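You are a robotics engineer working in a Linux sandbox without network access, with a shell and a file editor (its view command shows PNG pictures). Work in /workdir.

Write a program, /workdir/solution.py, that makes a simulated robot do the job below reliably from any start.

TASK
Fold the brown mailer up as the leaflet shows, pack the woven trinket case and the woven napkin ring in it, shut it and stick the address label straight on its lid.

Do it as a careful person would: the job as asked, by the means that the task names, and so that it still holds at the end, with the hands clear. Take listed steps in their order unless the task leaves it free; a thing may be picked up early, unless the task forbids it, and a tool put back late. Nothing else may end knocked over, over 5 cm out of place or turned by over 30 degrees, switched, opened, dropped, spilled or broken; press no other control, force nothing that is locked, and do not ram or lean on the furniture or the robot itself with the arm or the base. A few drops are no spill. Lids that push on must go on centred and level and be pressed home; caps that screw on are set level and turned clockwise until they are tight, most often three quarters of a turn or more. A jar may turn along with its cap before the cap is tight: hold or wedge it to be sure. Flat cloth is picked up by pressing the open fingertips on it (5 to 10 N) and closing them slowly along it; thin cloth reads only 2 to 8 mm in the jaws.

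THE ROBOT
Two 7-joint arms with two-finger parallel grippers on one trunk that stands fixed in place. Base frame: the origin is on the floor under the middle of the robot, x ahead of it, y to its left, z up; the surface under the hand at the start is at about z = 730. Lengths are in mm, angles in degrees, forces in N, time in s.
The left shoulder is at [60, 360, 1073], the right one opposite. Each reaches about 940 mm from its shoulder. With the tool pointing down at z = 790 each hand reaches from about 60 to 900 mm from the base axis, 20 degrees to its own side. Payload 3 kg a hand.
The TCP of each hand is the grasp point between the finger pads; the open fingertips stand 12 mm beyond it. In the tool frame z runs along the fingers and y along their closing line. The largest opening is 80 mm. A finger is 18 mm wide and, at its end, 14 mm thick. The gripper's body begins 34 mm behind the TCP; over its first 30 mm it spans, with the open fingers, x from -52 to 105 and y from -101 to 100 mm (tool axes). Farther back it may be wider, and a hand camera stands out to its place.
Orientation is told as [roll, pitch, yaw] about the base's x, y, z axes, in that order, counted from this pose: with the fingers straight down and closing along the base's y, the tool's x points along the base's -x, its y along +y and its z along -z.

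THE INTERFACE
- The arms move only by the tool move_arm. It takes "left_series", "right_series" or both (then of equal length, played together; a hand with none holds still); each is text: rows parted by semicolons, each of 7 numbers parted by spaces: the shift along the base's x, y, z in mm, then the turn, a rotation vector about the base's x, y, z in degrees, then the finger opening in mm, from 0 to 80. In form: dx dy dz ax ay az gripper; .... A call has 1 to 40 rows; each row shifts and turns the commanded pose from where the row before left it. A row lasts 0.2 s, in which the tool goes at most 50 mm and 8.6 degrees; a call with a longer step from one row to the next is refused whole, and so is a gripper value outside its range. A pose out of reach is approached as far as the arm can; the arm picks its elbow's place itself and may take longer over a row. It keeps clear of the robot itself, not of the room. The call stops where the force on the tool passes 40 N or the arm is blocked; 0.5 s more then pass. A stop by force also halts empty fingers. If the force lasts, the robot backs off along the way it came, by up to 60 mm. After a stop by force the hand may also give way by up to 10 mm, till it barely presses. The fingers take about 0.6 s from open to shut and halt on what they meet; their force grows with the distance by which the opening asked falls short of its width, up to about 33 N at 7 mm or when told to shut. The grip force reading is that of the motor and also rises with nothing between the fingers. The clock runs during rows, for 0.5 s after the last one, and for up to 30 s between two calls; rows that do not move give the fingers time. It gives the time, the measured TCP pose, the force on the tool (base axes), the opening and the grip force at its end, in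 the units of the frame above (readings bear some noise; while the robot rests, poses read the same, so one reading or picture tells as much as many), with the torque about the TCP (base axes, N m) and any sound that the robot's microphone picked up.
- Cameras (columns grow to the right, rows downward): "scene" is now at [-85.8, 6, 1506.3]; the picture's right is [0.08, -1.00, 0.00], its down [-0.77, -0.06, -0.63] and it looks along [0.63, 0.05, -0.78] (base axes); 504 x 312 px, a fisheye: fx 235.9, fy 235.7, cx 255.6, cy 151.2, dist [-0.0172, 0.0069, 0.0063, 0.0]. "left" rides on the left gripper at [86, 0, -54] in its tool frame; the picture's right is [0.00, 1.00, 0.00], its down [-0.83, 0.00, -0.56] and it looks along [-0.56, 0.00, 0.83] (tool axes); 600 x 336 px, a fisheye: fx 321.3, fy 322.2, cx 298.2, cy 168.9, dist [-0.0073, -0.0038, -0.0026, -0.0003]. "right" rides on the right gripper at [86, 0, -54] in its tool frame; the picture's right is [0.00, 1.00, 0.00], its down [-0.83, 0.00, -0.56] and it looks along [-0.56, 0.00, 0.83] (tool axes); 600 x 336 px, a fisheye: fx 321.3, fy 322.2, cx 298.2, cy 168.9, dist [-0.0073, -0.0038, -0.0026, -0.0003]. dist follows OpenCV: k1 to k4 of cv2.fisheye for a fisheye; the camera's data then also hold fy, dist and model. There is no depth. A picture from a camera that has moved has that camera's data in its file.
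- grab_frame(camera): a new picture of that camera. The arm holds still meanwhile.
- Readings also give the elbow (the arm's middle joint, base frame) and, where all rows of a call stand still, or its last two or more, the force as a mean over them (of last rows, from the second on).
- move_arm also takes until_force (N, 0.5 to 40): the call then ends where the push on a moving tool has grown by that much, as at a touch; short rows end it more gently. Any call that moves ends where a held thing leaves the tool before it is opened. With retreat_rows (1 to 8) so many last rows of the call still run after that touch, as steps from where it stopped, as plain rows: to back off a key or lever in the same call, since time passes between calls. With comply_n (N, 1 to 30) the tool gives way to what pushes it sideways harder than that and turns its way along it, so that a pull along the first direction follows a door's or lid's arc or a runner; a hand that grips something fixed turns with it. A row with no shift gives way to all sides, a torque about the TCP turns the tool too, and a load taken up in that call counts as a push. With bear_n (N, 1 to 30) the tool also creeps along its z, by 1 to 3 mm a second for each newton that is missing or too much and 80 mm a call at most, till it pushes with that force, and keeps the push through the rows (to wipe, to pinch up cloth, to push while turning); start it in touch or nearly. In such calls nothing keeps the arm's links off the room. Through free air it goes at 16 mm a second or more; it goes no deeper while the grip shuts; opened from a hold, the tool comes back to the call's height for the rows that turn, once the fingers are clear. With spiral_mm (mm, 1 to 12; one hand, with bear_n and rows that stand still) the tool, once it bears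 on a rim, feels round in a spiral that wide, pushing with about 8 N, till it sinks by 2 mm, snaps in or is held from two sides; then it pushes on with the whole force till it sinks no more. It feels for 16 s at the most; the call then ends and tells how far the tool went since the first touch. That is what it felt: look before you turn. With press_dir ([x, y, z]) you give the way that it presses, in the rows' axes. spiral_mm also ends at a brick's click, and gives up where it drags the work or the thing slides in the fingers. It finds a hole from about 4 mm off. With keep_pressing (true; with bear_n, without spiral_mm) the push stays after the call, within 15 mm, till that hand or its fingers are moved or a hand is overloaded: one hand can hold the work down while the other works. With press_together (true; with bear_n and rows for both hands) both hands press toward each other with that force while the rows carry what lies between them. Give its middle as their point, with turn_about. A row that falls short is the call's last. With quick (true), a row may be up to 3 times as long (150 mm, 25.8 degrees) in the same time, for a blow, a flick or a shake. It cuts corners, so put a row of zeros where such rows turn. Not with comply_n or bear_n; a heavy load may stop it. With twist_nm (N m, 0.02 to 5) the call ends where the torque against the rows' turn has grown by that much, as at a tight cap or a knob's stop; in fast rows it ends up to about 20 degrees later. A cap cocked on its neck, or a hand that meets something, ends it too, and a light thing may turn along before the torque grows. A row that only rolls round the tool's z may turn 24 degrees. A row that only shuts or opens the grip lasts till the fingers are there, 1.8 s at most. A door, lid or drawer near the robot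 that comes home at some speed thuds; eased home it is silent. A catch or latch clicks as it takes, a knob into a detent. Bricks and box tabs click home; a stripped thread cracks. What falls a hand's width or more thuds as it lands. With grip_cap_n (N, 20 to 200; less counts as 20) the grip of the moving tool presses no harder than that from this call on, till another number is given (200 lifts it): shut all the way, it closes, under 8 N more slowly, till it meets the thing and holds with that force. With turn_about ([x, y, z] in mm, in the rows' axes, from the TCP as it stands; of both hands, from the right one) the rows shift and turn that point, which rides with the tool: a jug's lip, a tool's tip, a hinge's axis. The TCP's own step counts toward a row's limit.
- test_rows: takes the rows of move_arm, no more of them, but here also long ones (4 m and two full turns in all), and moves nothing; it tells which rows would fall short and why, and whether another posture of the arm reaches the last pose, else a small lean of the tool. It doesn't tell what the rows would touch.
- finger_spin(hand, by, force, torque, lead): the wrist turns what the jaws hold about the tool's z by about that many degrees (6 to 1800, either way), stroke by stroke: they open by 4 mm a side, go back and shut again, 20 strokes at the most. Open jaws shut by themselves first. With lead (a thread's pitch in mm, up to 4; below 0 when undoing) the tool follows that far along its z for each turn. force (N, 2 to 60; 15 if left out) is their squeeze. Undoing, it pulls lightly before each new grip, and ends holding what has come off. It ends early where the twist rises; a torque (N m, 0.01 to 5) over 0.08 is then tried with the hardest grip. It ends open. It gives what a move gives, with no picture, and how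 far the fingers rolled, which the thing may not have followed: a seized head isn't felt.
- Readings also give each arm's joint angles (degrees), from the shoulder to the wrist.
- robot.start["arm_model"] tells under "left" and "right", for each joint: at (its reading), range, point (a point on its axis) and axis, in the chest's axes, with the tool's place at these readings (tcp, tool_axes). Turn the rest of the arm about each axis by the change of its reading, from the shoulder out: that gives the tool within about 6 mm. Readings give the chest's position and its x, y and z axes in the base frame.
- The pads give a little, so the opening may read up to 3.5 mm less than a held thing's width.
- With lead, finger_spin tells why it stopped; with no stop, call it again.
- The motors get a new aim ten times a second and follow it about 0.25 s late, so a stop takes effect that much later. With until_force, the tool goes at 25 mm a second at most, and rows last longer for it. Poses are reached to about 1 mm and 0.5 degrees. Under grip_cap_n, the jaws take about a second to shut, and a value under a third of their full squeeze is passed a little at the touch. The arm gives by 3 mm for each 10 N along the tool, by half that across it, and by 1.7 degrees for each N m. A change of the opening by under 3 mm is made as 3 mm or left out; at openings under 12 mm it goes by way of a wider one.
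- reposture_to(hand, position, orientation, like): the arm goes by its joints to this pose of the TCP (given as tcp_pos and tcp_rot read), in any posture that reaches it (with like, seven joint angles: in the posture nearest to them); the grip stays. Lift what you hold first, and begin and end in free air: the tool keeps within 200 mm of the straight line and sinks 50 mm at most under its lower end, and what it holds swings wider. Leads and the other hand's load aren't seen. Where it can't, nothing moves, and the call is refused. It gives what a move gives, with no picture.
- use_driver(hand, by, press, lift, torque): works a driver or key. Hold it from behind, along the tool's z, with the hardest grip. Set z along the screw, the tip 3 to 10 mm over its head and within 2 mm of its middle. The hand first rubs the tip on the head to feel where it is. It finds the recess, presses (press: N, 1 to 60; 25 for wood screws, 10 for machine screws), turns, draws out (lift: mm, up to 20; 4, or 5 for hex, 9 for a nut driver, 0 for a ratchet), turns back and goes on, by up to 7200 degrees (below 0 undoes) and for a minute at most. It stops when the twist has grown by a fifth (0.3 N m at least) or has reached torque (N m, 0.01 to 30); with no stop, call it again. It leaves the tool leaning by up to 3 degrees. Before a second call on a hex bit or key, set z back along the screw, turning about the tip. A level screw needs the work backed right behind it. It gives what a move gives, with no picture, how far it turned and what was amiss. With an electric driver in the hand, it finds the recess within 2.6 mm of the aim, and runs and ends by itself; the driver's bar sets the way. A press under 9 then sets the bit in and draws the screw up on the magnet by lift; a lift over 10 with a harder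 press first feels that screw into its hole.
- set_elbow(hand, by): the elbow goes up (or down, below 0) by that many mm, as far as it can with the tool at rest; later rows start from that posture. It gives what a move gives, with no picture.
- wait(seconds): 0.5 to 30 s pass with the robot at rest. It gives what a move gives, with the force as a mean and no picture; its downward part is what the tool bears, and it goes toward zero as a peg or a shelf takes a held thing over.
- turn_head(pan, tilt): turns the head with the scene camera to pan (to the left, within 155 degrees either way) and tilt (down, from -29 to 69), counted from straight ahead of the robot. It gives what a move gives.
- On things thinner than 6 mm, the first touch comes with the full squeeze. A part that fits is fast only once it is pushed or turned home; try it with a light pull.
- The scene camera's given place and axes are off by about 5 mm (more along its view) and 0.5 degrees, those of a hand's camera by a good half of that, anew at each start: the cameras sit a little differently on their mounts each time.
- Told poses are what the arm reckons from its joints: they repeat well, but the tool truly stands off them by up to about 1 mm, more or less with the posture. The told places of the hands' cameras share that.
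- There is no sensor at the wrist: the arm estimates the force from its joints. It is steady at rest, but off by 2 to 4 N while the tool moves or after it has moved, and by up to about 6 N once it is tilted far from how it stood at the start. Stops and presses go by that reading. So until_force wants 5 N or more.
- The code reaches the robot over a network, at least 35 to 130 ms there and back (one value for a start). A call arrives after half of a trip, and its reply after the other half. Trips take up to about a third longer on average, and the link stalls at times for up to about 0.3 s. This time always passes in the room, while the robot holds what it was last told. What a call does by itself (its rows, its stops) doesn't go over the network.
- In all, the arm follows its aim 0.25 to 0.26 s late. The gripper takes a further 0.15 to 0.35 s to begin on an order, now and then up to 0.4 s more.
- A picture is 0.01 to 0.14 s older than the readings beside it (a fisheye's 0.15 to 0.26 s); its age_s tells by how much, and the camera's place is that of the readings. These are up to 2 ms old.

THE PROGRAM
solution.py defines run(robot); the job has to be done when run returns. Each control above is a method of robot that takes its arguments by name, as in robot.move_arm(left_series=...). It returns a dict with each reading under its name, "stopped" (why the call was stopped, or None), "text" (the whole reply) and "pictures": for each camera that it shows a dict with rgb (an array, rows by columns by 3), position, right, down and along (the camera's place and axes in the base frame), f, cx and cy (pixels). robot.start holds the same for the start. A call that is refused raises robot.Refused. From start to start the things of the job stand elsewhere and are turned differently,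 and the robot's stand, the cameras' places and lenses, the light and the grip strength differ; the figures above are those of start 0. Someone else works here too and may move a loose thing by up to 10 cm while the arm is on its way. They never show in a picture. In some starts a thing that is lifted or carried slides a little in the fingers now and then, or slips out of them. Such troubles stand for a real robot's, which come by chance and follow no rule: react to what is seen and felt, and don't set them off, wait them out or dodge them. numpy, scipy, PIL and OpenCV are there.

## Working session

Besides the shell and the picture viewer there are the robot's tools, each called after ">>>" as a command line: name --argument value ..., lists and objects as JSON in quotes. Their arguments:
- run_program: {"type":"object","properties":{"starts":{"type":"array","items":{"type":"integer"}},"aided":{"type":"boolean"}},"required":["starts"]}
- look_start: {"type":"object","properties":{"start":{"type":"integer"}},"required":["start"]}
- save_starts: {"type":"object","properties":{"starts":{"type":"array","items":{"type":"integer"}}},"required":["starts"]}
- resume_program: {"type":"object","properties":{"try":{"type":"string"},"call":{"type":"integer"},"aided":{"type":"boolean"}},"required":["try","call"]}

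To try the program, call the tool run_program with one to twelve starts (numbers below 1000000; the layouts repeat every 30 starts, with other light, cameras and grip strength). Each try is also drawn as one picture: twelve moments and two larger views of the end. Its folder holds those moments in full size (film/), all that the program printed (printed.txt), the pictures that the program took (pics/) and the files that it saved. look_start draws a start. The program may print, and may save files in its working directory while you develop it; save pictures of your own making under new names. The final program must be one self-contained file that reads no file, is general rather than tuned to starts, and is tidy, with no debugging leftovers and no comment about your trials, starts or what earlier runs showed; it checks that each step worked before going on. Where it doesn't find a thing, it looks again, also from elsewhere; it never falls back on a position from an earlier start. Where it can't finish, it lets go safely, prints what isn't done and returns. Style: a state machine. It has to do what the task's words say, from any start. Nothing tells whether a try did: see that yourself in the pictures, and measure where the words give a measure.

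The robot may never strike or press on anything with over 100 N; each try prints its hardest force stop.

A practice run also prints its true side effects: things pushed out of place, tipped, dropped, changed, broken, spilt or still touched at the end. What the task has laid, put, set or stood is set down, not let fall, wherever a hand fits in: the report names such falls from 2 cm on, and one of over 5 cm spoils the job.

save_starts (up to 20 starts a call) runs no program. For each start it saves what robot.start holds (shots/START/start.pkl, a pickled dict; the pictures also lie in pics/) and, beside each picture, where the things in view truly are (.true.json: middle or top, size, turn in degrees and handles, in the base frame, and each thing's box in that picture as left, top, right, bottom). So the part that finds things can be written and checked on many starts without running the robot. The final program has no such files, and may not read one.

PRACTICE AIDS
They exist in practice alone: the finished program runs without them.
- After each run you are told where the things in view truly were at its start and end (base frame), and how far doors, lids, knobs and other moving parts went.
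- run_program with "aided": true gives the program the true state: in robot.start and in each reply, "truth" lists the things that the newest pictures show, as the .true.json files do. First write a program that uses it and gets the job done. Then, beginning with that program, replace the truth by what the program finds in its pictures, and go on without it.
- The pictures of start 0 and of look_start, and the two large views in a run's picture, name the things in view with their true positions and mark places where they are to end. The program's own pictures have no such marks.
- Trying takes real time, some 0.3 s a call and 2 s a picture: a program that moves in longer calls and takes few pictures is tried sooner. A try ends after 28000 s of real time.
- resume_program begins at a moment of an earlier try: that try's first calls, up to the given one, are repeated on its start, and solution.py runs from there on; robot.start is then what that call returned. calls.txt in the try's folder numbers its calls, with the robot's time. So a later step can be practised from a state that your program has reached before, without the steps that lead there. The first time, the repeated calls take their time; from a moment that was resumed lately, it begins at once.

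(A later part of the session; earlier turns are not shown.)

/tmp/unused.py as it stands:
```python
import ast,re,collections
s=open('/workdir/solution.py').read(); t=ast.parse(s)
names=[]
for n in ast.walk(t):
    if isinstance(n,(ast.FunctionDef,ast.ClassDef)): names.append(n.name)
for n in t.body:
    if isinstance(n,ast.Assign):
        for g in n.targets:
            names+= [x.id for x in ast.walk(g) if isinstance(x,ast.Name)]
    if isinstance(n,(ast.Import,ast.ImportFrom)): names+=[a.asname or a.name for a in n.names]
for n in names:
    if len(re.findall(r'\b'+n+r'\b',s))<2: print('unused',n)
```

```bash
cd /workdir/fin; ./mk final; python3 /tmp/unused.py; awk 'length>100' ../solution.py; wc -l ../solution.py; grep -n "DEV\|open(" ../solution.py; python3 -c "import ast;ast.parse(open('/workdir/solution.py').read())"; cp -r /workdir/fin /workdir/fin_099
```

```text
2035 ../solution.py
```

>>> run_program --starts '[150,151,152,155,158,160,164,170,175,177]'

```text
start 150: the program ran to its end; ended at 763 s after 456 calls; force stops 0; side effects: none; picture: runs/099_start150/film.png
truly, at the start (base frame, mm): brown mailer middle [410.0, -30.0, 731.0], turned -84.0 degrees; woven trinket case middle [421.0, 275.0, 741.0], turned -167.0 degrees; brown mailer inside top [414.0, -30.0, 733.0], turned -84.0 degrees; woven napkin ring middle [534.0, 216.0, 740.0], turned 26.0 degrees; address label middle [689.0, -242.0, 805.0], turned -92.0 degrees; brown mailer right back ear middle [499.0, -134.0, 731.0], turned to 0.0 degrees (shut 90.0, open 0.0); brown mailer right inner wall middle [429.0, -214.0, 731.0], turned to -0.0 degrees (shut 90.0, open 0.0); brown mailer right wall top middle [425.0, -183.0, 731.0], turned to -0.0 degrees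 (shut 90.0, open 0.0); brown mailer right outer wall middle [422.0, -152.0, 731.0], turned to -0.0 degrees (shut 90.0, open 0.0); brown mailer right lid wing middle [578.0, -116.0, 731.0], turned to 0.0 degrees (shut 90.0, open 0.0); label feeder middle [732.0, -243.0, 767.0], turned -92.0 degrees; brown mailer right front ear middle [343.0, -150.0, 731.0], turned to -0.0 degrees (shut 90.0, open 0.0); brown mailer back wall middle [489.0, -22.0, 731.0], turned to -0.0 degrees (shut 90.0, open 0.0); brown mailer lid middle [567.0, -14.0, 731.0], turned to -0.0 degrees (shut 90.0, open 0.0); brown mailer tuck flap middle [642.0, -6.0, 731.0], turned to -0.0 degrees (shut 90.0, open 0.0); brown mailer front wall middle [330.0, -39.0, 731.0], turned to -0.0 degrees (shut 90.0, open 0.0)
truly, at the end (base frame, mm): address label middle [425.0, -21.0, 788.0], turned -91.0 degrees; brown mailer left wall top middle [422.0, 95.0, 789.0], turned to 88.4 degrees (shut 90.0, open 0.0); brown mailer left lid wing middle [422.0, 86.0, 766.0], turned to 92.0 degrees (shut 90.0, open 0.0); brown mailer left outer wall middle [422.0, 98.0, 760.0], turned to 89.5 degrees (shut 90.0, open 0.0); brown mailer left inner wall middle [421.0, 91.0, 761.0], turned to 90.8 degrees (shut 90.0, open 0.0); brown mailer lid middle [420.0, 5.0, 786.0], turned to 91.5 degrees (shut 90.0, open 0.0); brown mailer back wall middle [471.0, 4.0, 760.0], turned to 91.2 degrees (shut 90.0, open 0.0); brown mailer front wall middle [368.0, 6.0, 760.0], turned to 89.3 degrees (shut 90.0, open 0.0); brown mailer tuck flap middle [371.0, 6.0, 759.0], turned to 88.0 degrees (shut 90.0, open 0.0); brown mailer right wall top middle [418.0, -85.0, 788.0], turned to 91.7 degrees (shut 90.0, open 0.0); brown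 mailer right outer wall middle [418.0, -89.0, 760.0], turned to 89.5 degrees (shut 90.0, open 0.0); brown mailer right lid wing middle [419.0, -77.0, 765.0], turned to 90.5 degrees (shut 90.0, open 0.0); brown mailer right inner wall middle [418.0, -82.0, 761.0], turned to 87.6 degrees (shut 90.0, open 0.0); label feeder middle [732.0, -243.0, 767.0], turned -92.0 degrees
truly, parts that move: brown mailer right back ear turns from 90 (shut) to 0 (open) degrees: 0 at the start, 0 to 148 on the way, 89.4 at the end; brown mailer right inner wall turns from 90 (shut) to 0 (open) degrees: -0 at the start, -0 to 109.2 on the way, 87.6 at the end; brown mailer right wall top turns from 90 (shut) to 0 (open) degrees: -0 at the start, -0 to 98 on the way, 91.7 at the end; brown mailer right outer wall turns from 90 (shut) to 0 (open) degrees: -0 at the start, -0 to 90.5 on the way, 89.5 at the end; brown mailer right lid wing turns from 90 (shut) to 0 (open) degrees: 0 at the start, 0 to 172 on the way, 90.5 at the end; brown mailer right front ear turns from 90 (shut) to 0 (open) degrees: -0 at the start, -0 to 154.4 on the way, 89.4 at the end; brown mailer back wall turns from 90 (shut) to 0 (open) degrees: -0 at the start, -0 to 138.3 on the way, 91.2 at the end; brown mailer lid turns from 90 (shut) to 0 (open) degrees: -0 at the start, -1.5 to 91.5 on the way, 91.5 at the end
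The mailer is packed and labelled.

start 151: the program ran to its end; ended at 811 s after 498 calls; force stops 0; side effects: none; picture: runs/099_start151/film.png
truly, at the start (base frame, mm): brown mailer middle [610.0, 26.0, 731.0], turned 87.0 degrees; woven trinket case middle [454.0, 262.0, 741.0], turned -156.0 degrees; brown mailer inside top [606.0, 26.0, 733.0], turned 87.0 degrees; woven napkin ring middle [611.0, 315.0, 740.0], turned -141.0 degrees; address label middle [531.0, -378.0, 805.0], turned -63.0 degrees; label feeder middle [569.0, -359.0, 767.0], turned -63.0 degrees; brown mailer left inner wall middle [599.0, -158.0, 731.0], turned to -0.0 degrees (shut 90.0, open 0.0); brown mailer left wall top middle [601.0, -128.0, 731.0], turned to -0.0 degrees (shut 90.0, open 0.0); brown mailer left outer wall middle [603.0, -96.0, 731.0], turned to -0.0 degrees (shut 90.0, open 0.0); brown mailer right lid wing middle [456.0, 137.0, 731.0], turned to 0.0 degrees (shut 90.0, open 0.0); brown mailer left front ear middle [682.0, -90.0, 731.0], turned to -0.0 degrees (shut 90.0, open 0.0); brown mailer right back ear middle [537.0, 143.0, 731.0], turned to 0.0 degrees (shut 90.0, open 0.0); brown mailer left back ear middle [525.0, -82.0, 731.0], turned to 0.0 degrees (shut 90.0, open 0.0); brown mailer right inner wall middle [620.0, 211.0, 731.0], turned to -0.0 degrees (shut 90.0, open 0.0); brown mailer right wall top middle [618.0, 180.0, 731.0], turned to -0.0 degrees (shut 90.0, open 0.0); brown mailer right outer wall middle [616.0, 148.0, 731.0], turned to -0.0 degrees (shut 90.0, open 0.0)
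truly, at the end (base frame, mm): address label middle [502.0, 65.0, 788.0], turned -92.0 degrees; label feeder middle [569.0, -359.0, 767.0], turned -63.0 degrees; brown mailer left wall top middle [504.0, 178.0, 789.0], turned to 90.2 degrees (shut 90.0, open 0.0); brown mailer left outer wall middle [504.0, 181.0, 760.0], turned to 89.5 degrees (shut 90.0, open 0.0); brown mailer left inner wall middle [504.0, 174.0, 761.0], turned to 89.0 degrees (shut 90.0, open 0.0); brown mailer left lid wing middle [505.0, 169.0, 766.0], turned to 91.2 degrees (shut 90.0, open 0.0); brown mailer lid middle [503.0, 88.0, 786.0], turned to 91.5 degrees (shut 90.0, open 0.0); brown mailer front wall middle [450.0, 89.0, 760.0], turned to 89.3 degrees (shut 90.0, open 0.0); brown mailer tuck flap middle [453.0, 89.0, 759.0], turned to 88.1 degrees (shut 90.0, open 0.0)
truly, parts that move: brown mailer left inner wall turns from 90 (shut) to 0 (open) degrees: -0 at the start, -0 to 118.9 on the way, 89 at the end; brown mailer left wall top turns from 90 (shut) to 0 (open) degrees: -0 at the start, -0 to 91.7 on the way, 90.2 at the end; brown mailer left outer wall turns from 90 (shut) to 0 (open) degrees: -0 at the start, -2.6 to 90.6 on the way, 89.5 at the end; brown mailer right lid wing turns from 90 (shut) to 0 (open) degrees: 0 at the start, -0.2 to 172 on the way, 95 at the end; brown mailer left front ear turns from 90 (shut) to 0 (open) degrees: -0 at the start, -0 to 155 on the way, 89.4 at the end; brown mailer right back ear turns from 90 (shut) to 0 (open) degrees: 0 at the start, 0 to 147.2 on the way, 89.5 at the end; brown mailer left back ear turns from 90 (shut) to 0 (open) degrees: 0 at the start, -1.4 to 146.7 on the way, 89.4 at the end; brown mailer right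 inner wall turns from 90 (shut) to 0 (open) degrees: -0 at the start, -0 to 102.4 on the way, 86.4 at the end
The mailer is packed and labelled.

start 152: the program ran to its end; ended at 724 s after 424 calls; force stops 0; side effects: none; picture: runs/099_start152/film.png
truly, at the start (base frame, mm): brown mailer middle [386.0, -5.0, 731.0], turned -50.0 degrees; woven trinket case middle [605.0, 314.0, 741.0], turned 91.0 degrees; brown mailer inside top [389.0, -3.0, 733.0], turned -50.0 degrees; woven napkin ring middle [492.0, 381.0, 740.0], turned 28.0 degrees; address label middle [525.0, -267.0, 805.0], turned -61.0 degrees; label feeder middle [563.0, -246.0, 767.0], turned -61.0 degrees; brown mailer left lid wing middle [440.0, 176.0, 731.0], turned to 0.0 degrees (shut 90.0, open 0.0); brown mailer right inner wall middle [506.0, -146.0, 731.0], turned to -0.0 degrees (shut 90.0, open 0.0); brown mailer right wall top middle [485.0, -122.0, 731.0], turned to -0.0 degrees (shut 90.0, open 0.0); leaflet middle [773.0, 57.0, 863.0], turned -91.0 degrees; brown mailer tuck flap middle [563.0, 146.0, 731.0], turned to -0.0 degrees (shut 90.0, open 0.0); brown mailer left back ear middle [373.0, 131.0, 731.0], turned to 0.0 degrees (shut 90.0, open 0.0); brown mailer right back ear middle [518.0, -40.0, 731.0], turned to 0.0 degrees (shut 90.0, open 0.0); brown mailer right outer wall middle [465.0, -98.0, 731.0], turned to -0.0 degrees (shut 90.0, open 0.0); brown mailer lid middle [506.0, 98.0, 731.0], turned to -0.0 degrees (shut 90.0, open 0.0); brown mailer right lid wing middle [573.0, 20.0, 731.0], turned to 0.0 degrees (shut 90.0, open 0.0)
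truly, at the end (base frame, mm): address label middle [503.0, 156.0, 788.0], turned -88.0 degrees; brown mailer left wall top middle [498.0, 277.0, 789.0], turned to 90.4 degrees (shut 90.0, open 0.0); brown mailer left outer wall middle [498.0, 280.0, 760.0], turned to 89.5 degrees (shut 90.0, open 0.0); brown mailer left lid wing middle [500.0, 268.0, 766.0], turned to 90.9 degrees (shut 90.0, open 0.0); brown mailer left inner wall middle [498.0, 273.0, 761.0], turned to 88.9 degrees (shut 90.0, open 0.0); label feeder middle [563.0, -246.0, 767.0], turned -61.0 degrees; brown mailer lid middle [502.0, 186.0, 786.0], turned to 91.5 degrees (shut 90.0, open 0.0); brown mailer back wall middle [553.0, 189.0, 760.0], turned to 91.2 degrees (shut 90.0, open 0.0); brown mailer front wall middle [450.0, 184.0, 760.0], turned to 89.3 degrees (shut 90.0, open 0.0); brown mailer tuck flap middle [453.0, 184.0, 759.0], turned to 88.0 degrees (shut 90.0, open 0.0); brown mailer right wall top middle [506.0, 96.0, 788.0], turned to 92.4 degrees (shut 90.0, open 0.0); brown mailer right lid wing middle [506.0, 104.0, 765.0], turned to 88.9 degrees (shut 90.0, open 0.0); brown mailer right inner wall middle [506.0, 100.0, 761.0], turned to 86.9 degrees (shut 90.0, open 0.0); brown mailer right outer wall middle [506.0, 93.0, 760.0], turned to 89.5 degrees (shut 90.0, open 0.0)
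truly, parts that move: brown mailer left lid wing turns from 90 (shut) to 0 (open) degrees: 0 at the start, -1.2 to 172 on the way, 90.9 at the end; brown mailer right inner wall turns from 90 (shut) to 0 (open) degrees: -0 at the start, -0 to 101.4 on the way, 86.9 at the end; brown mailer right wall top turns from 90 (shut) to 0 (open) degrees: -0 at the start, -0 to 98.6 on the way, 92.4 at the end; brown mailer tuck flap turns from 90 (shut) to 0 (open) degrees: -0 at the start, -0 to 123 on the way, 88 at the end; brown mailer left back ear turns from 90 (shut) to 0 (open) degrees: 0 at the start, -1.5 to 149.6 on the way, 89.4 at the end; brown mailer right back ear turns from 90 (shut) to 0 (open) degrees: 0 at the start, 0 to 148.2 on the way, 89.4 at the end; brown mailer right outer wall turns from 90 (shut) to 0 (open) degrees: -0 at the start, -0.1 to 90.5 on the way, 89.5 at the end; brown mailer lid turns from 90 (shut) to 0 (open) degrees: -0 at the start, -1.8 to 91.5 on the way, 91.5 at the end
The mailer is packed and labelled.

start 155: the program ran to its end; ended at 632 s after 344 calls; force stops 0; side effects: none; picture: runs/099_start155/film.png
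truly, at the start (base frame, mm): brown mailer middle [484.0, 20.0, 731.0], turned -114.0 degrees; woven trinket case middle [609.0, 377.0, 741.0], turned -122.0 degrees; brown mailer inside top [487.0, 18.0, 733.0], turned -114.0 degrees; woven napkin ring middle [515.0, 342.0, 740.0], turned 43.0 degrees; address label middle [628.0, -258.0, 805.0], turned -77.0 degrees; brown mailer right back ear middle [509.0, -115.0, 731.0], turned to 0.0 degrees (shut 90.0, open 0.0); brown mailer right outer wall middle [434.0, -92.0, 731.0], turned to -0.0 degrees (shut 90.0, open 0.0); brown mailer right wall top middle [421.0, -121.0, 731.0], turned to -0.0 degrees (shut 90.0, open 0.0); brown mailer right lid wing middle [586.0, -139.0, 731.0], turned to 0.0 degrees (shut 90.0, open 0.0); brown mailer right inner wall middle [408.0, -149.0, 731.0], turned to -0.0 degrees (shut 90.0, open 0.0); brown mailer back wall middle [557.0, -13.0, 731.0], turned to -0.0 degrees (shut 90.0, open 0.0); brown mailer lid middle [628.0, -45.0, 731.0], turned to -0.0 degrees (shut 90.0, open 0.0); brown mailer right front ear middle [366.0, -51.0, 731.0], turned to -0.0 degrees (shut 90.0, open 0.0); label feeder middle [670.0, -248.0, 767.0], turned -77.0 degrees; brown mailer left inner wall middle [560.0, 188.0, 731.0], turned to -0.0 degrees (shut 90.0, open 0.0); brown mailer front wall middle [411.0, 52.0, 731.0], turned to 0.0 degrees (shut 90.0, open 0.0)
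truly, at the end (base frame, mm): brown mailer middle [499.0, 138.0, 731.0], turned -87.0 degrees; woven trinket case middle [609.0, 377.0, 741.0], turned -122.0 degrees; brown mailer inside top [503.0, 139.0, 733.0], turned -87.0 degrees; woven napkin ring middle [552.0, 480.0, 740.0], turned 39.0 degrees; address label middle [628.0, -258.0, 805.0], turned -77.0 degrees; brown mailer left lid wing middle [574.0, 245.0, 835.0], turned to -0.2 degrees (shut 90.0, open 0.0); brown mailer left wall top middle [493.0, 267.0, 780.0], turned to 44.2 degrees (shut 90.0, open 0.0); brown mailer left inner wall middle [494.0, 240.0, 791.0], turned to 67.9 degrees (shut 90.0, open 0.0); brown mailer tuck flap middle [598.0, 143.0, 907.0], turned to -0.0 degrees (shut 90.0, open 0.0); brown mailer left outer wall middle [494.0, 249.0, 754.0], turned to 51.5 degrees (shut 90.0, open 0.0); brown mailer left back ear middle [532.0, 231.0, 764.0], turned to 87.6 degrees (shut 90.0, open 0.0); brown mailer left front ear middle [443.0, 226.0, 767.0], turned to 89.3 degrees (shut 90.0, open 0.0); label feeder middle [670.0, -248.0, 767.0], turned -77.0 degrees; brown mailer lid middle [579.0, 142.0, 835.0], turned to 0.2 degrees (shut 90.0, open 0.0); brown mailer back wall middle [558.0, 141.0, 759.0], turned to 74.7 degrees (shut 90.0, open 0.0); brown mailer front wall middle [429.0, 135.0, 753.0], turned to 49.4 degrees (shut 90.0, open 0.0)
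truly, parts that move: brown mailer right back ear turns from 90 (shut) to 0 (open) degrees: 0 at the start, -0.1 to 147.5 on the way, 86 at the end; brown mailer right outer wall turns from 90 (shut) to 0 (open) degrees: -0 at the start, -0 to 8.7 on the way, 0.3 at the end; brown mailer right wall top turns from 90 (shut) to 0 (open) degrees: -0 at the start, -0 to 0.1 on the way, -0 at the end; brown mailer right lid wing turns from 90 (shut) to 0 (open) degrees: 0 at the start, -0.3 to 0.6 on the way, -0.2 at the end; brown mailer right inner wall turns from 90 (shut) to 0 (open) degrees: -0 at the start, -0 to -0 on the way, -0 at the end; brown mailer back wall turns from 90 (shut) to 0 (open) degrees: -0 at the start, -0 to 138.6 on the way, 74.7 at the end; brown mailer lid turns from 90 (shut) to 0 (open) degrees: -0 at the start, -0 to 4.5 on the way, 0.2 at the end; brown mailer right front ear turns from 90 (shut) to 0 (open) degrees: -0 at the start, -0 to 155.8 on the way, 90 at the end
left_wall: the side wall's tabs didn't click
left_wall: the side flap can't be made out
left_wall: the side flap can't be made out
left_wall: the side flap can't be made out
left_wall: the side flap can't be made out
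Not done: folding the mailer up, packing, shutting the lid, sticking the label on

start 158: the program ran to its end; ended at 775 s after 453 calls; force stops 0; side effects: none; picture: runs/099_start158/film.png
truly, at the start (base frame, mm): brown mailer middle [444.0, 18.0, 731.0], turned -122.0 degrees; woven trinket case middle [615.0, 271.0, 741.0], turned -90.0 degrees; brown mailer inside top [447.0, 16.0, 733.0], turned -122.0 degrees; woven napkin ring middle [492.0, 325.0, 740.0], turned 134.0 degrees; address label middle [450.0, -346.0, 805.0], turned -80.0 degrees; brown mailer tuck flap middle [641.0, -107.0, 731.0], turned to -0.0 degrees (shut 90.0, open 0.0); brown mailer lid middle [578.0, -67.0, 731.0], turned to -0.0 degrees (shut 90.0, open 0.0); brown mailer right lid wing middle [523.0, -154.0, 731.0], turned to 0.0 degrees (shut 90.0, open 0.0); brown mailer left lid wing middle [633.0, 20.0, 731.0], turned to 0.0 degrees (shut 90.0, open 0.0); brown mailer back wall middle [512.0, -25.0, 731.0], turned to -0.0 degrees (shut 90.0, open 0.0); label feeder middle [492.0, -339.0, 767.0], turned -80.0 degrees; brown mailer right back ear middle [450.0, -119.0, 731.0], turned to 0.0 degrees (shut 90.0, open 0.0); brown mailer left inner wall middle [543.0, 174.0, 731.0], turned to -0.0 degrees (shut 90.0, open 0.0); leaflet middle [831.0, 57.0, 863.0], turned -93.0 degrees; brown mailer left wall top middle [526.0, 148.0, 731.0], turned to -0.0 degrees (shut 90.0, open 0.0); brown mailer left back ear middle [571.0, 71.0, 731.0], turned to 0.0 degrees (shut 90.0, open 0.0)
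truly, at the end (base frame, mm): address label middle [488.0, 113.0, 788.0], turned -96.0 degrees; label feeder middle [492.0, -339.0, 767.0], turned -80.0 degrees; brown mailer left wall top middle [499.0, 227.0, 789.0], turned to 89.9 degrees (shut 90.0, open 0.0); brown mailer left outer wall middle [499.0, 231.0, 760.0], turned to 89.5 degrees (shut 90.0, open 0.0); brown mailer left inner wall middle [499.0, 224.0, 761.0], turned to 89.4 degrees (shut 90.0, open 0.0); brown mailer lid middle [491.0, 138.0, 786.0], turned to 91.5 degrees (shut 90.0, open 0.0); brown mailer back wall middle [542.0, 133.0, 760.0], turned to 91.2 degrees (shut 90.0, open 0.0); brown mailer front wall middle [439.0, 142.0, 760.0], turned to 89.3 degrees (shut 90.0, open 0.0); brown mailer tuck flap middle [442.0, 142.0, 759.0], turned to 88.0 degrees (shut 90.0, open 0.0)
truly, parts that move: brown mailer tuck flap turns from 90 (shut) to 0 (open) degrees: -0 at the start, -0 to 128.2 on the way, 88 at the end; brown mailer lid turns from 90 (shut) to 0 (open) degrees: -0 at the start, -2.3 to 91.5 on the way, 91.5 at the end; brown mailer right lid wing turns from 90 (shut) to 0 (open) degrees: 0 at the start, -0.4 to 172 on the way, 91.9 at the end; brown mailer left lid wing turns from 90 (shut) to 0 (open) degrees: 0 at the start, -0.3 to 172 on the way, 91.7 at the end; brown mailer back wall turns from 90 (shut) to 0 (open) degrees: -0 at the start, -0 to 138.7 on the way, 91.2 at the end; brown mailer right back ear turns from 90 (shut) to 0 (open) degrees: 0 at the start, -0.1 to 147.5 on the way, 89.5 at the end; brown mailer left inner wall turns from 90 (shut) to 0 (open) degrees: -0 at the start, -0 to 117.4 on the way, 89.4 at the end; brown mailer left wall top turns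 from 90 (shut) to 0 (open) degrees: -0 at the start, -0 to 91.6 on the way, 89.9 at the end
The mailer is packed and labelled.

start 160: the program ran to its end; ended at 789 s after 444 calls; force stops 0; side effects: none; picture: runs/099_start160/film.png
truly, at the start (base frame, mm): brown mailer middle [387.0, -66.0, 731.0], turned -103.0 degrees; woven trinket case middle [566.0, 305.0, 741.0], turned -110.0 degrees; brown mailer inside top [391.0, -67.0, 733.0], turned -103.0 degrees; woven napkin ring middle [426.0, 247.0, 740.0], turned -10.0 degrees; address label middle [467.0, -346.0, 805.0], turned -70.0 degrees; brown mailer right lid wing middle [518.0, -203.0, 731.0], turned to 0.0 degrees (shut 90.0, open 0.0); brown mailer lid middle [541.0, -102.0, 731.0], turned to -0.0 degrees (shut 90.0, open 0.0); brown mailer right back ear middle [438.0, -193.0, 731.0], turned to 0.0 degrees (shut 90.0, open 0.0); label feeder middle [508.0, -331.0, 767.0], turned -70.0 degrees; brown mailer back wall middle [465.0, -84.0, 731.0], turned to -0.0 degrees (shut 90.0, open 0.0); brown mailer tuck flap middle [614.0, -120.0, 731.0], turned to -0.0 degrees (shut 90.0, open 0.0); brown mailer right outer wall middle [359.0, -185.0, 731.0], turned to -0.0 degrees (shut 90.0, open 0.0); brown mailer left lid wing middle [565.0, -3.0, 731.0], turned to 0.0 degrees (shut 90.0, open 0.0); brown mailer right wall top middle [352.0, -216.0, 731.0], turned to -0.0 degrees (shut 90.0, open 0.0); brown mailer left back ear middle [490.0, 25.0, 731.0], turned to 0.0 degrees (shut 90.0, open 0.0); brown mailer right inner wall middle [345.0, -246.0, 731.0], turned to -0.0 degrees (shut 90.0, open 0.0)
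truly, at the end (base frame, mm): address label middle [472.0, 126.0, 788.0], turned -91.0 degrees; label feeder middle [508.0, -331.0, 767.0], turned -71.0 degrees; brown mailer left wall top middle [470.0, 244.0, 789.0], turned to 90.0 degrees (shut 90.0, open 0.0); brown mailer left outer wall middle [470.0, 248.0, 760.0], turned to 89.5 degrees (shut 90.0, open 0.0); brown mailer left lid wing middle [471.0, 236.0, 766.0], turned to 91.5 degrees (shut 90.0, open 0.0); brown mailer left inner wall middle [470.0, 240.0, 761.0], turned to 89.3 degrees (shut 90.0, open 0.0); brown mailer lid middle [469.0, 154.0, 786.0], turned to 91.5 degrees (shut 90.0, open 0.0); brown mailer back wall middle [519.0, 153.0, 760.0], turned to 91.2 degrees (shut 90.0, open 0.0); brown mailer tuck flap middle [419.0, 155.0, 759.0], turned to 88.0 degrees (shut 90.0, open 0.0); brown mailer front wall middle [416.0, 155.0, 760.0], turned to 89.3 degrees (shut 90.0, open 0.0); brown mailer right wall top middle [467.0, 64.0, 788.0], turned to 91.2 degrees (shut 90.0, open 0.0); brown mailer right lid wing middle [468.0, 72.0, 765.0], turned to 91.0 degrees (shut 90.0, open 0.0)
truly, parts that move: brown mailer right lid wing turns from 90 (shut) to 0 (open) degrees: 0 at the start, -0.4 to 172 on the way, 91 at the end; brown mailer lid turns from 90 (shut) to 0 (open) degrees: -0 at the start, -2.1 to 91.5 on the way, 91.5 at the end; brown mailer right back ear turns from 90 (shut) to 0 (open) degrees: 0 at the start, 0 to 148.8 on the way, 89.4 at the end; brown mailer back wall turns from 90 (shut) to 0 (open) degrees: -0 at the start, -0 to 138.7 on the way, 91.2 at the end; brown mailer tuck flap turns from 90 (shut) to 0 (open) degrees: -0 at the start, -0.1 to 130.8 on the way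, 88 at the end; brown mailer right outer wall turns from 90 (shut) to 0 (open) degrees: -0 at the start, -0 to 90.5 on the way, 89.5 at the end; brown mailer left lid wing turns from 90 (shut) to 0 (open) degrees: 0 at the start, -1 to 172 on the way, 91.5 at the end; brown mailer right wall top turns from 90 (shut) to 0 (open) degrees: -0 at the start, -0 to 98 on the way, 91.2 at the end
The mailer is packed and labelled.

start 164: the program ran to its end; ended at 741 s after 415 calls; force stops 0; side effects: none; picture: runs/099_start164/film.png
truly, at the start (base frame, mm): brown mailer middle [397.0, -55.0, 731.0], turned -105.0 degrees; woven trinket case middle [676.0, 191.0, 741.0], turned -106.0 degrees; brown mailer inside top [401.0, -56.0, 733.0], turned -105.0 degrees; woven napkin ring middle [563.0, 184.0, 740.0], turned 71.0 degrees; address label middle [461.0, -329.0, 805.0], turned -73.0 degrees; label feeder middle [502.0, -316.0, 767.0], turned -73.0 degrees; brown mailer right lid wing middle [524.0, -196.0, 731.0], turned to 0.0 degrees (shut 90.0, open 0.0); brown mailer right back ear middle [444.0, -184.0, 731.0], turned to 0.0 degrees (shut 90.0, open 0.0); brown mailer left inner wall middle [446.0, 124.0, 731.0], turned to -0.0 degrees (shut 90.0, open 0.0); brown mailer tuck flap middle [622.0, -116.0, 731.0], turned to -0.0 degrees (shut 90.0, open 0.0); brown mailer lid middle [550.0, -96.0, 731.0], turned to -0.0 degrees (shut 90.0, open 0.0); brown mailer right inner wall middle [349.0, -233.0, 731.0], turned to -0.0 degrees (shut 90.0, open 0.0); brown mailer left wall top middle [438.0, 94.0, 731.0], turned to -0.0 degrees (shut 90.0, open 0.0); brown mailer right wall top middle [357.0, -203.0, 731.0], turned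 to -0.0 degrees (shut 90.0, open 0.0); brown mailer right outer wall middle [365.0, -172.0, 731.0], turned to -0.0 degrees (shut 90.0, open 0.0); brown mailer back wall middle [475.0, -76.0, 731.0], turned to -0.0 degrees (shut 90.0, open 0.0)
truly, at the end (base frame, mm): address label middle [498.0, 102.0, 788.0], turned -91.0 degrees; label feeder middle [502.0, -316.0, 767.0], turned -73.0 degrees; brown mailer left wall top middle [497.0, 216.0, 788.0], turned to 90.5 degrees (shut 90.0, open 0.0); brown mailer left outer wall middle [497.0, 220.0, 760.0], turned to 89.5 degrees (shut 90.0, open 0.0); brown mailer left inner wall middle [497.0, 212.0, 761.0], turned to 88.7 degrees (shut 90.0, open 0.0); brown mailer lid middle [496.0, 126.0, 786.0], turned to 91.5 degrees (shut 90.0, open 0.0); brown mailer back wall middle [547.0, 126.0, 760.0], turned to 91.2 degrees (shut 90.0, open 0.0); brown mailer front wall middle [444.0, 126.0, 760.0], turned to 89.3 degrees (shut 90.0, open 0.0); brown mailer tuck flap middle [447.0, 126.0, 759.0], turned to 88.0 degrees (shut 90.0, open 0.0)
truly, parts that move: brown mailer right lid wing turns from 90 (shut) to 0 (open) degrees: 0 at the start, 0 to 172 on the way, 92.5 at the end; brown mailer right back ear turns from 90 (shut) to 0 (open) degrees: 0 at the start, 0 to 146.3 on the way, 89.5 at the end; brown mailer left inner wall turns from 90 (shut) to 0 (open) degrees: -0 at the start, -0 to 114 on the way, 88.7 at the end; brown mailer tuck flap turns from 90 (shut) to 0 (open) degrees: -0 at the start, -0 to 127.7 on the way, 88 at the end; brown mailer lid turns from 90 (shut) to 0 (open) degrees: -0 at the start, -2 to 91.5 on the way, 91.5 at the end; brown mailer right inner wall turns from 90 (shut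) to 0 (open) degrees: -0 at the start, -0 to 110.4 on the way, 87.8 at the end; brown mailer left wall top turns from 90 (shut) to 0 (open) degrees: -0 at the start, -0 to 91.9 on the way, 90.5 at the end; brown mailer right wall top turns from 90 (shut) to 0 (open) degrees: -0 at the start, -0 to 98.1 on the way, 91.5 at the end
The mailer is packed and labelled.

start 170: the program ran to its end; ended at 700 s after 393 calls; force stops 0; side effects: none; picture: runs/099_start170/film.png
truly, at the start (base frame, mm): brown mailer middle [461.0, -12.0, 731.0], turned -117.0 degrees; woven trinket case middle [440.0, 252.0, 741.0], turned -120.0 degrees; brown mailer inside top [465.0, -14.0, 733.0], turned -117.0 degrees; woven napkin ring middle [695.0, 302.0, 740.0], turned 161.0 degrees; address label middle [613.0, -329.0, 805.0], turned -69.0 degrees; label feeder middle [653.0, -314.0, 767.0], turned -69.0 degrees; brown mailer right lid wing middle [557.0, -175.0, 731.0], turned to 0.0 degrees (shut 90.0, open 0.0); brown mailer right back ear middle [481.0, -148.0, 731.0], turned to 0.0 degrees (shut 90.0, open 0.0); brown mailer left inner wall middle [544.0, 153.0, 731.0], turned to -0.0 degrees (shut 90.0, open 0.0); brown mailer tuck flap middle [670.0, -116.0, 731.0], turned to -0.0 degrees (shut 90.0, open 0.0); brown mailer lid middle [603.0, -83.0, 731.0], turned to -0.0 degrees (shut 90.0, open 0.0); brown mailer left wall top middle [530.0, 126.0, 731.0], turned to -0.0 degrees (shut 90.0, open 0.0); brown mailer left outer wall middle [516.0, 97.0, 731.0], turned to -0.0 degrees (shut 90.0, open 0.0); brown mailer left front ear middle [441.0, 124.0, 731.0], turned to -0.0 degrees (shut 90.0, open 0.0); brown mailer back wall middle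 [533.0, -48.0, 731.0], turned to -0.0 degrees (shut 90.0, open 0.0); brown mailer right wall top middle [392.0, -149.0, 731.0], turned to -0.0 degrees (shut 90.0, open 0.0)
truly, at the end (base frame, mm): address label middle [501.0, 50.0, 788.0], turned -89.0 degrees; label feeder middle [653.0, -314.0, 767.0], turned -69.0 degrees; brown mailer left wall top middle [503.0, 167.0, 789.0], turned to 90.3 degrees (shut 90.0, open 0.0); brown mailer left outer wall middle [503.0, 170.0, 760.0], turned to 89.5 degrees (shut 90.0, open 0.0); brown mailer left inner wall middle [503.0, 163.0, 761.0], turned to 89.0 degrees (shut 90.0, open 0.0); brown mailer lid middle [504.0, 77.0, 786.0], turned to 91.5 degrees (shut 90.0, open 0.0); brown mailer back wall middle [554.0, 77.0, 760.0], turned to 91.2 degrees (shut 90.0, open 0.0)
truly, parts that move: brown mailer right lid wing turns from 90 (shut) to 0 (open) degrees: 0 at the start, -0.1 to 172 on the way, 89.8 at the end; brown mailer right back ear turns from 90 (shut) to 0 (open) degrees: 0 at the start, -0.4 to 146.8 on the way, 89.4 at the end; brown mailer left inner wall turns from 90 (shut) to 0 (open) degrees: -0 at the start, -0 to 120 on the way, 89 at the end; brown mailer tuck flap turns from 90 (shut) to 0 (open) degrees: -0 at the start, -0 to 126.6 on the way, 88.1 at the end; brown mailer lid turns from 90 (shut) to 0 (open) degrees: -0 at the start, -1.7 to 91.5 on the way, 91.5 at the end; brown mailer left wall top turns from 90 (shut) to 0 (open) degrees: -0 at the start, -0 to 91.6 on the way, 90.3 at the end; brown mailer left outer wall turns from 90 (shut) to 0 (open) degrees: -0 at the start, -2.4 to 90.7 on the way, 89.5 at the end; brown mailer left front ear turns from 90 (shut) to 0 (open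) degrees: -0 at the start, -0 to 159.1 on the way, 89.4 at the end
The mailer is packed and labelled.

start 175: the program ran to its end; ended at 742 s after 432 calls; force stops 0; side effects: none; picture: runs/099_start175/film.png
truly, at the start (base frame, mm): brown mailer middle [361.0, 90.0, 731.0], turned -104.0 degrees; woven trinket case middle [363.0, 390.0, 741.0], turned 35.0 degrees; brown mailer inside top [365.0, 89.0, 733.0], turned -104.0 degrees; woven napkin ring middle [530.0, 282.0, 740.0], turned 101.0 degrees; address label middle [534.0, -292.0, 805.0], turned -71.0 degrees; brown mailer right lid wing middle [491.0, -48.0, 731.0], turned to 0.0 degrees (shut 90.0, open 0.0); brown mailer right back ear middle [410.0, -38.0, 731.0], turned to 0.0 degrees (shut 90.0, open 0.0); brown mailer left inner wall middle [405.0, 269.0, 731.0], turned to -0.0 degrees (shut 90.0, open 0.0); brown mailer lid middle [515.0, 52.0, 731.0], turned to -0.0 degrees (shut 90.0, open 0.0); brown mailer right wall top middle [324.0, -60.0, 731.0], turned to -0.0 degrees (shut 90.0, open 0.0); brown mailer right outer wall middle [332.0, -29.0, 731.0], turned to -0.0 degrees (shut 90.0, open 0.0); label feeder middle [575.0, -278.0, 767.0], turned -71.0 degrees; brown mailer back wall middle [439.0, 71.0, 731.0], turned to -0.0 degrees (shut 90.0, open 0.0); brown mailer tuck flap middle [587.0, 34.0, 731.0], turned to -0.0 degrees (shut 90.0, open 0.0); brown mailer right inner wall middle [317.0, -90.0, 731.0], turned to -0.0 degrees (shut 90.0, open 0.0); brown mailer left wall top middle [397.0, 239.0, 731.0], turned to -0.0 degrees (shut 90.0, open 0.0)
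truly, at the end (base frame, mm): address label middle [496.0, 114.0, 788.0], turned -90.0 degrees; label feeder middle [575.0, -278.0, 767.0], turned -71.0 degrees; brown mailer left wall top middle [497.0, 227.0, 788.0], turned to 90.8 degrees (shut 90.0, open 0.0); brown mailer left outer wall middle [497.0, 230.0, 760.0], turned to 89.5 degrees (shut 90.0, open 0.0); brown mailer left lid wing middle [498.0, 218.0, 766.0], turned to 91.0 degrees (shut 90.0, open 0.0); brown mailer left inner wall middle [497.0, 223.0, 761.0], turned to 88.4 degrees (shut 90.0, open 0.0); brown mailer lid middle [496.0, 137.0, 786.0], turned to 91.5 degrees (shut 90.0, open 0.0); brown mailer back wall middle [547.0, 136.0, 760.0], turned to 91.2 degrees (shut 90.0, open 0.0); brown mailer front wall middle [444.0, 137.0, 760.0], turned to 89.3 degrees (shut 90.0, open 0.0); brown mailer tuck flap middle [447.0, 137.0, 759.0], turned to 88.0 degrees (shut 90.0, open 0.0)
truly, parts that move: brown mailer right lid wing turns from 90 (shut) to 0 (open) degrees: 0 at the start, 0 to 172 on the way, 95.4 at the end; brown mailer right back ear turns from 90 (shut) to 0 (open) degrees: 0 at the start, 0 to 146.7 on the way, 89.4 at the end; brown mailer left inner wall turns from 90 (shut) to 0 (open) degrees: -0 at the start, -0 to 117.1 on the way, 88.4 at the end; brown mailer lid turns from 90 (shut) to 0 (open) degrees: -0 at the start, -1.9 to 91.5 on the way, 91.5 at the end; brown mailer right wall top turns from 90 (shut) to 0 (open) degrees: -0 at the start, -0 to 98.1 on the way, 91.2 at the end; brown mailer right outer wall turns from 90 (shut) to 0 (open) degrees: -0 at the start, -0 to 90.5 on the way, 89.5 at the end; brown mailer back wall turns from 90 (shut) to 0 (open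) degrees: -0 at the start, -0 to 138.6 on the way, 91.2 at the end; brown mailer tuck flap turns from 90 (shut) to 0 (open) degrees: -0 at the start, -0 to 124.3 on the way, 88 at the end
The mailer is packed and labelled.

start 177: the program ran to its end; ended at 538 s after 338 calls; force stops 1, the hardest at 40 N; side effects: none; picture: runs/099_start177/film.png
truly, at the start (base frame, mm): brown mailer middle [528.0, 65.0, 731.0], turned 165.0 degrees; woven trinket case middle [644.0, 331.0, 741.0], turned -32.0 degrees; brown mailer inside top [527.0, 61.0, 733.0], turned 165.0 degrees; woven napkin ring middle [396.0, 272.0, 740.0], turned 135.0 degrees; address label middle [625.0, -268.0, 805.0], turned -60.0 degrees; label feeder middle [663.0, -247.0, 767.0], turned -60.0 degrees; brown mailer left lid wing middle [587.0, -115.0, 731.0], turned to 0.0 degrees (shut 90.0, open 0.0); brown mailer left back ear middle [616.0, -40.0, 731.0], turned to 0.0 degrees (shut 90.0, open 0.0); brown mailer tuck flap middle [468.0, -160.0, 731.0], turned to -0.0 degrees (shut 90.0, open 0.0); brown mailer lid middle [487.0, -88.0, 731.0], turned to -0.0 degrees (shut 90.0, open 0.0); brown mailer back wall middle [507.0, -12.0, 731.0], turned to -0.0 degrees (shut 90.0, open 0.0); brown mailer left inner wall middle [707.0, 18.0, 731.0], turned to -0.0 degrees (shut 90.0, open 0.0); brown mailer left wall top middle [677.0, 26.0, 731.0], turned to -0.0 degrees (shut 90.0, open 0.0); brown mailer left outer wall middle [646.0, 34.0, 731.0], turned to -0.0 degrees (shut 90.0, open 0.0); brown mailer right front ear middle [439.0, 170.0, 731.0], turned to -0.0 degrees (shut 90.0, open 0.0); brown mailer front wall middle [548.0, 142.0, 731.0], turned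 to 0.0 degrees (shut 90.0, open 0.0)
truly, at the end (base frame, mm): brown mailer middle [504.0, 139.0, 731.0], turned -90.0 degrees; woven trinket case middle [644.0, 331.0, 741.0], turned -32.0 degrees; brown mailer inside top [508.0, 139.0, 733.0], turned -90.0 degrees; woven napkin ring middle [392.0, 381.0, 740.0], turned 121.0 degrees; address label middle [625.0, -268.0, 805.0], turned -60.0 degrees; brown mailer left lid wing middle [557.0, 241.0, 839.0], turned to -0.6 degrees (shut 90.0, open 0.0); brown mailer left wall top middle [504.0, 229.0, 789.0], turned to 89.4 degrees (shut 90.0, open 0.0); brown mailer tuck flap middle [557.0, 138.0, 913.0], turned to 0.0 degrees (shut 90.0, open 0.0); brown mailer left outer wall middle [504.0, 232.0, 760.0], turned to 89.5 degrees (shut 90.0, open 0.0); brown mailer left back ear middle [534.0, 229.0, 759.0], turned to 89.4 degrees (shut 90.0, open 0.0); brown mailer left inner wall middle [504.0, 225.0, 761.0], turned to 89.9 degrees (shut 90.0, open 0.0); brown mailer left front ear middle [475.0, 229.0, 759.0], turned to 89.4 degrees (shut 90.0, open 0.0); label feeder middle [663.0, -247.0, 767.0], turned -60.0 degrees; brown mailer lid middle [556.0, 138.0, 838.0], turned to 0.0 degrees (shut 90.0, open 0.0); brown mailer back wall middle [555.0, 138.0, 760.0], turned to 89.4 degrees (shut 90.0, open 0.0); brown mailer front wall middle [452.0, 139.0, 760.0], turned to 89.1 degrees (shut 90.0, open 0.0)
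truly, parts that move: brown mailer left lid wing turns from 90 (shut) to 0 (open) degrees: 0 at the start, -0.8 to 0.5 on the way, -0.6 at the end; brown mailer left back ear turns from 90 (shut) to 0 (open) degrees: 0 at the start, -1.2 to 149.9 on the way, 89.4 at the end; brown mailer tuck flap turns from 90 (shut) to 0 (open) degrees: -0 at the start, -0.1 to -0 on the way, 0 at the end; brown mailer lid turns from 90 (shut) to 0 (open) degrees: -0 at the start, -0 to 4.6 on the way, 0 at the end; brown mailer back wall turns from 90 (shut) to 0 (open) degrees: -0 at the start, -0.3 to 138.4 on the way, 89.4 at the end; brown mailer left inner wall turns from 90 (shut) to 0 (open) degrees: -0 at the start, -0 to 122.4 on the way, 89.9 at the end; brown mailer left wall top turns from 90 (shut) to 0 (open) degrees: -0 at the start, -0 to 91.1 on the way, 89.4 at the end; brown mailer left outer wall turns from 90 (shut) to 0 (open) degrees: -0 at the start, -2.2 to 90.5 on the way, 89.5 at the end
right_wall: stopped in row 3 (right hand): the force on the tool passed its limit at 40 N (the readings are from after the stop); the commanded pose is now the measured one
right_wall: the side flap can't be made out
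right_wall: the side flap can't be made out
right_wall: the side flap can't be made out
right_wall: the side flap can't be made out
Not done: folding the mailer up, packing, shutting the lid, sticking the label on
```

```bash
cd /workdir/runs; ls 099_start155 099_start155/pics 099_start155/film; sed -n 1,400p 099_start155/calls.txt | cut -c1-230 | sed -n 150,300p
```

```text
099_start155:
calls.txt
film
film.png
pics
printed.txt
solution.py

099_start155/film:
00_0s.png
01_23s.png
02_57s.png
03_80s.png
04_107s.png
05_153s.png
06_197s.png
07_277s.png
08_346s.png
09_429s.png
10_591s.png
11_632s.png

099_start155/pics:
000_left.json
000_left.png
000_right.json
000_right.png
000_scene.json
000_scene.png
007_scene.json
007_scene.png
012_left.json
012_left.png
013_right.json
013_right.png
018_left.json
018_left.png
019_right.json
019_right.png
024_left.json
024_left.png
042_left.json
042_left.png
043_right.json
043_right.png
057_left.json
057_left.png
058_right.json
058_right.png
064_left.json
064_left.png
065_right.json
065_right.png
093_right.json
093_right.png
119_right.json
119_right.png
133_left.json
133_left.png
158_left.json
158_left.png
166_left.json
166_left.png
351_left.json
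351_left.png
354_left.json
354_left.png
361_left.json
361_left.png
364_left.json
364_left.png
370_left.json
370_left.png
373_left.json
373_left.png
379_left.json
379_left.png
382_left.json
382_left.png
150 278.9 s move_arm
151 281.0 s move_arm
152 282.4 s move_arm
153 284.3 s move_arm
154 286.1 s move_arm
155 288.6 s move_arm
156 290.8 s move_arm
157 293.0 s move_arm
158 295.3 s move_arm
159 297.6 s move_arm
160 299.8 s move_arm
161 302.8 s move_arm
162 305.1 s move_arm
163 306.2 s move_arm
164 307.6 s move_arm
165 309.5 s move_arm
166 311.3 s move_arm
167 313.7 s move_arm
168 316.1 s move_arm
169 318.3 s move_arm
170 320.6 s move_arm
171 322.8 s move_arm
172 325.1 s move_arm
173 328.1 s move_arm
174 330.6 s move_arm
175 331.6 s move_arm
176 333.1 s move_arm
177 335.1 s move_arm
178 336.9 s move_arm
179 339.4 s move_arm
180 341.6 s move_arm
181 343.9 s move_arm
182 346.1 s move_arm
183 348.4 s move_arm
184 350.6 s move_arm
185 353.7 s move_arm
186 356.4 s move_arm
187 357.4 s move_arm
188 358.9 s move_arm
189 361.2 s move_arm
190 363.0 s move_arm
191 365.3 s move_arm
192 367.5 s move_arm
193 369.8 s move_arm
194 372.0 s move_arm
195 374.2 s move_arm
196 376.5 s move_arm
197 379.7 s move_arm
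198 381.6 s move_arm
199 382.7 s move_arm
200 384.1 s move_arm
201 386.0 s move_arm
202 387.8 s move_arm
203 390.2 s move_arm
204 392.5 s move_arm
205 394.7 s move_arm
206 397.0 s move_arm
207 399.2 s move_arm
208 401.5 s move_arm
209 404.5 s move_arm
210 406.6 s move_arm
211 407.6 s move_arm
212 409.1 s move_arm
213 410.9 s move_arm
214 412.8 s move_arm
215 415.2 s move_arm
216 417.4 s move_arm
217 419.7 s move_arm
218 421.9 s move_arm
219 424.1 s move_arm
220 426.4 s move_arm
221 429.4 s move_arm
222 431.1 s move_arm
223 432.2 s move_arm
224 433.6 s move_arm
225 435.5 s move_arm
226 437.3 s move_arm
227 439.6 s move_arm
228 441.8 s move_arm
229 444.1 s move_arm
230 446.3 s move_arm
231 448.5 s move_arm
232 450.8 s move_arm
233 453.8 s move_arm
234 456.5 s move_arm
235 457.5 s move_arm
236 458.9 s move_arm
237 460.8 s move_arm
238 462.6 s move_arm
239 464.9 s move_arm
240 467.1 s move_arm
241 469.4 s move_arm
242 471.6 s move_arm
243 473.9 s move_arm
244 476.1 s move_arm
245 479.1 s move_arm
246 481.6 s move_arm
247 482.6 s move_arm
248 484.1 s move_arm
249 486.4 s move_arm
250 488.3 s move_arm
251 490.3 s move_arm
252 492.6 s move_arm
253 494.8 s move_arm
254 497.1 s move_arm
255 499.4 s move_arm
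256 501.6 s move_arm
257 504.6 s move_arm
258 506.6 s move_arm
259 507.6 s move_arm
260 509.1 s move_arm
261 511.0 s move_arm
262 512.9 s move_arm
263 515.1 s move_arm
264 517.3 s move_arm
265 519.6 s move_arm
266 521.8 s move_arm
267 524.1 s move_arm
268 526.3 s move_arm
269 529.4 s move_arm
270 531.5 s move_arm
271 532.6 s move_arm
272 534.0 s move_arm
273 535.9 s move_arm
274 537.7 s move_arm
275 540.0 s move_arm
276 542.2 s move_arm
277 544.4 s move_arm
278 546.8 s move_arm
279 549.0 s move_arm
280 551.2 s move_arm
281 554.3 s move_arm
282 556.0 s move_arm
283 557.1 s move_arm
284 558.6 s move_arm
285 560.4 s move_arm
286 562.3 s move_arm
287 564.7 s move_arm
288 567.0 s move_arm
289 569.3 s move_arm
290 571.5 s move_arm
291 573.7 s move_arm
292 576.0 s move_arm
293 579.0 s move_arm
294 581.0 s move_arm
295 582.1 s move_arm
296 583.3 s move_arm
297 585.1 s move_arm
298 586.1 s move_arm
299 586.3 s test_rows
300 588.5 s move_arm
```

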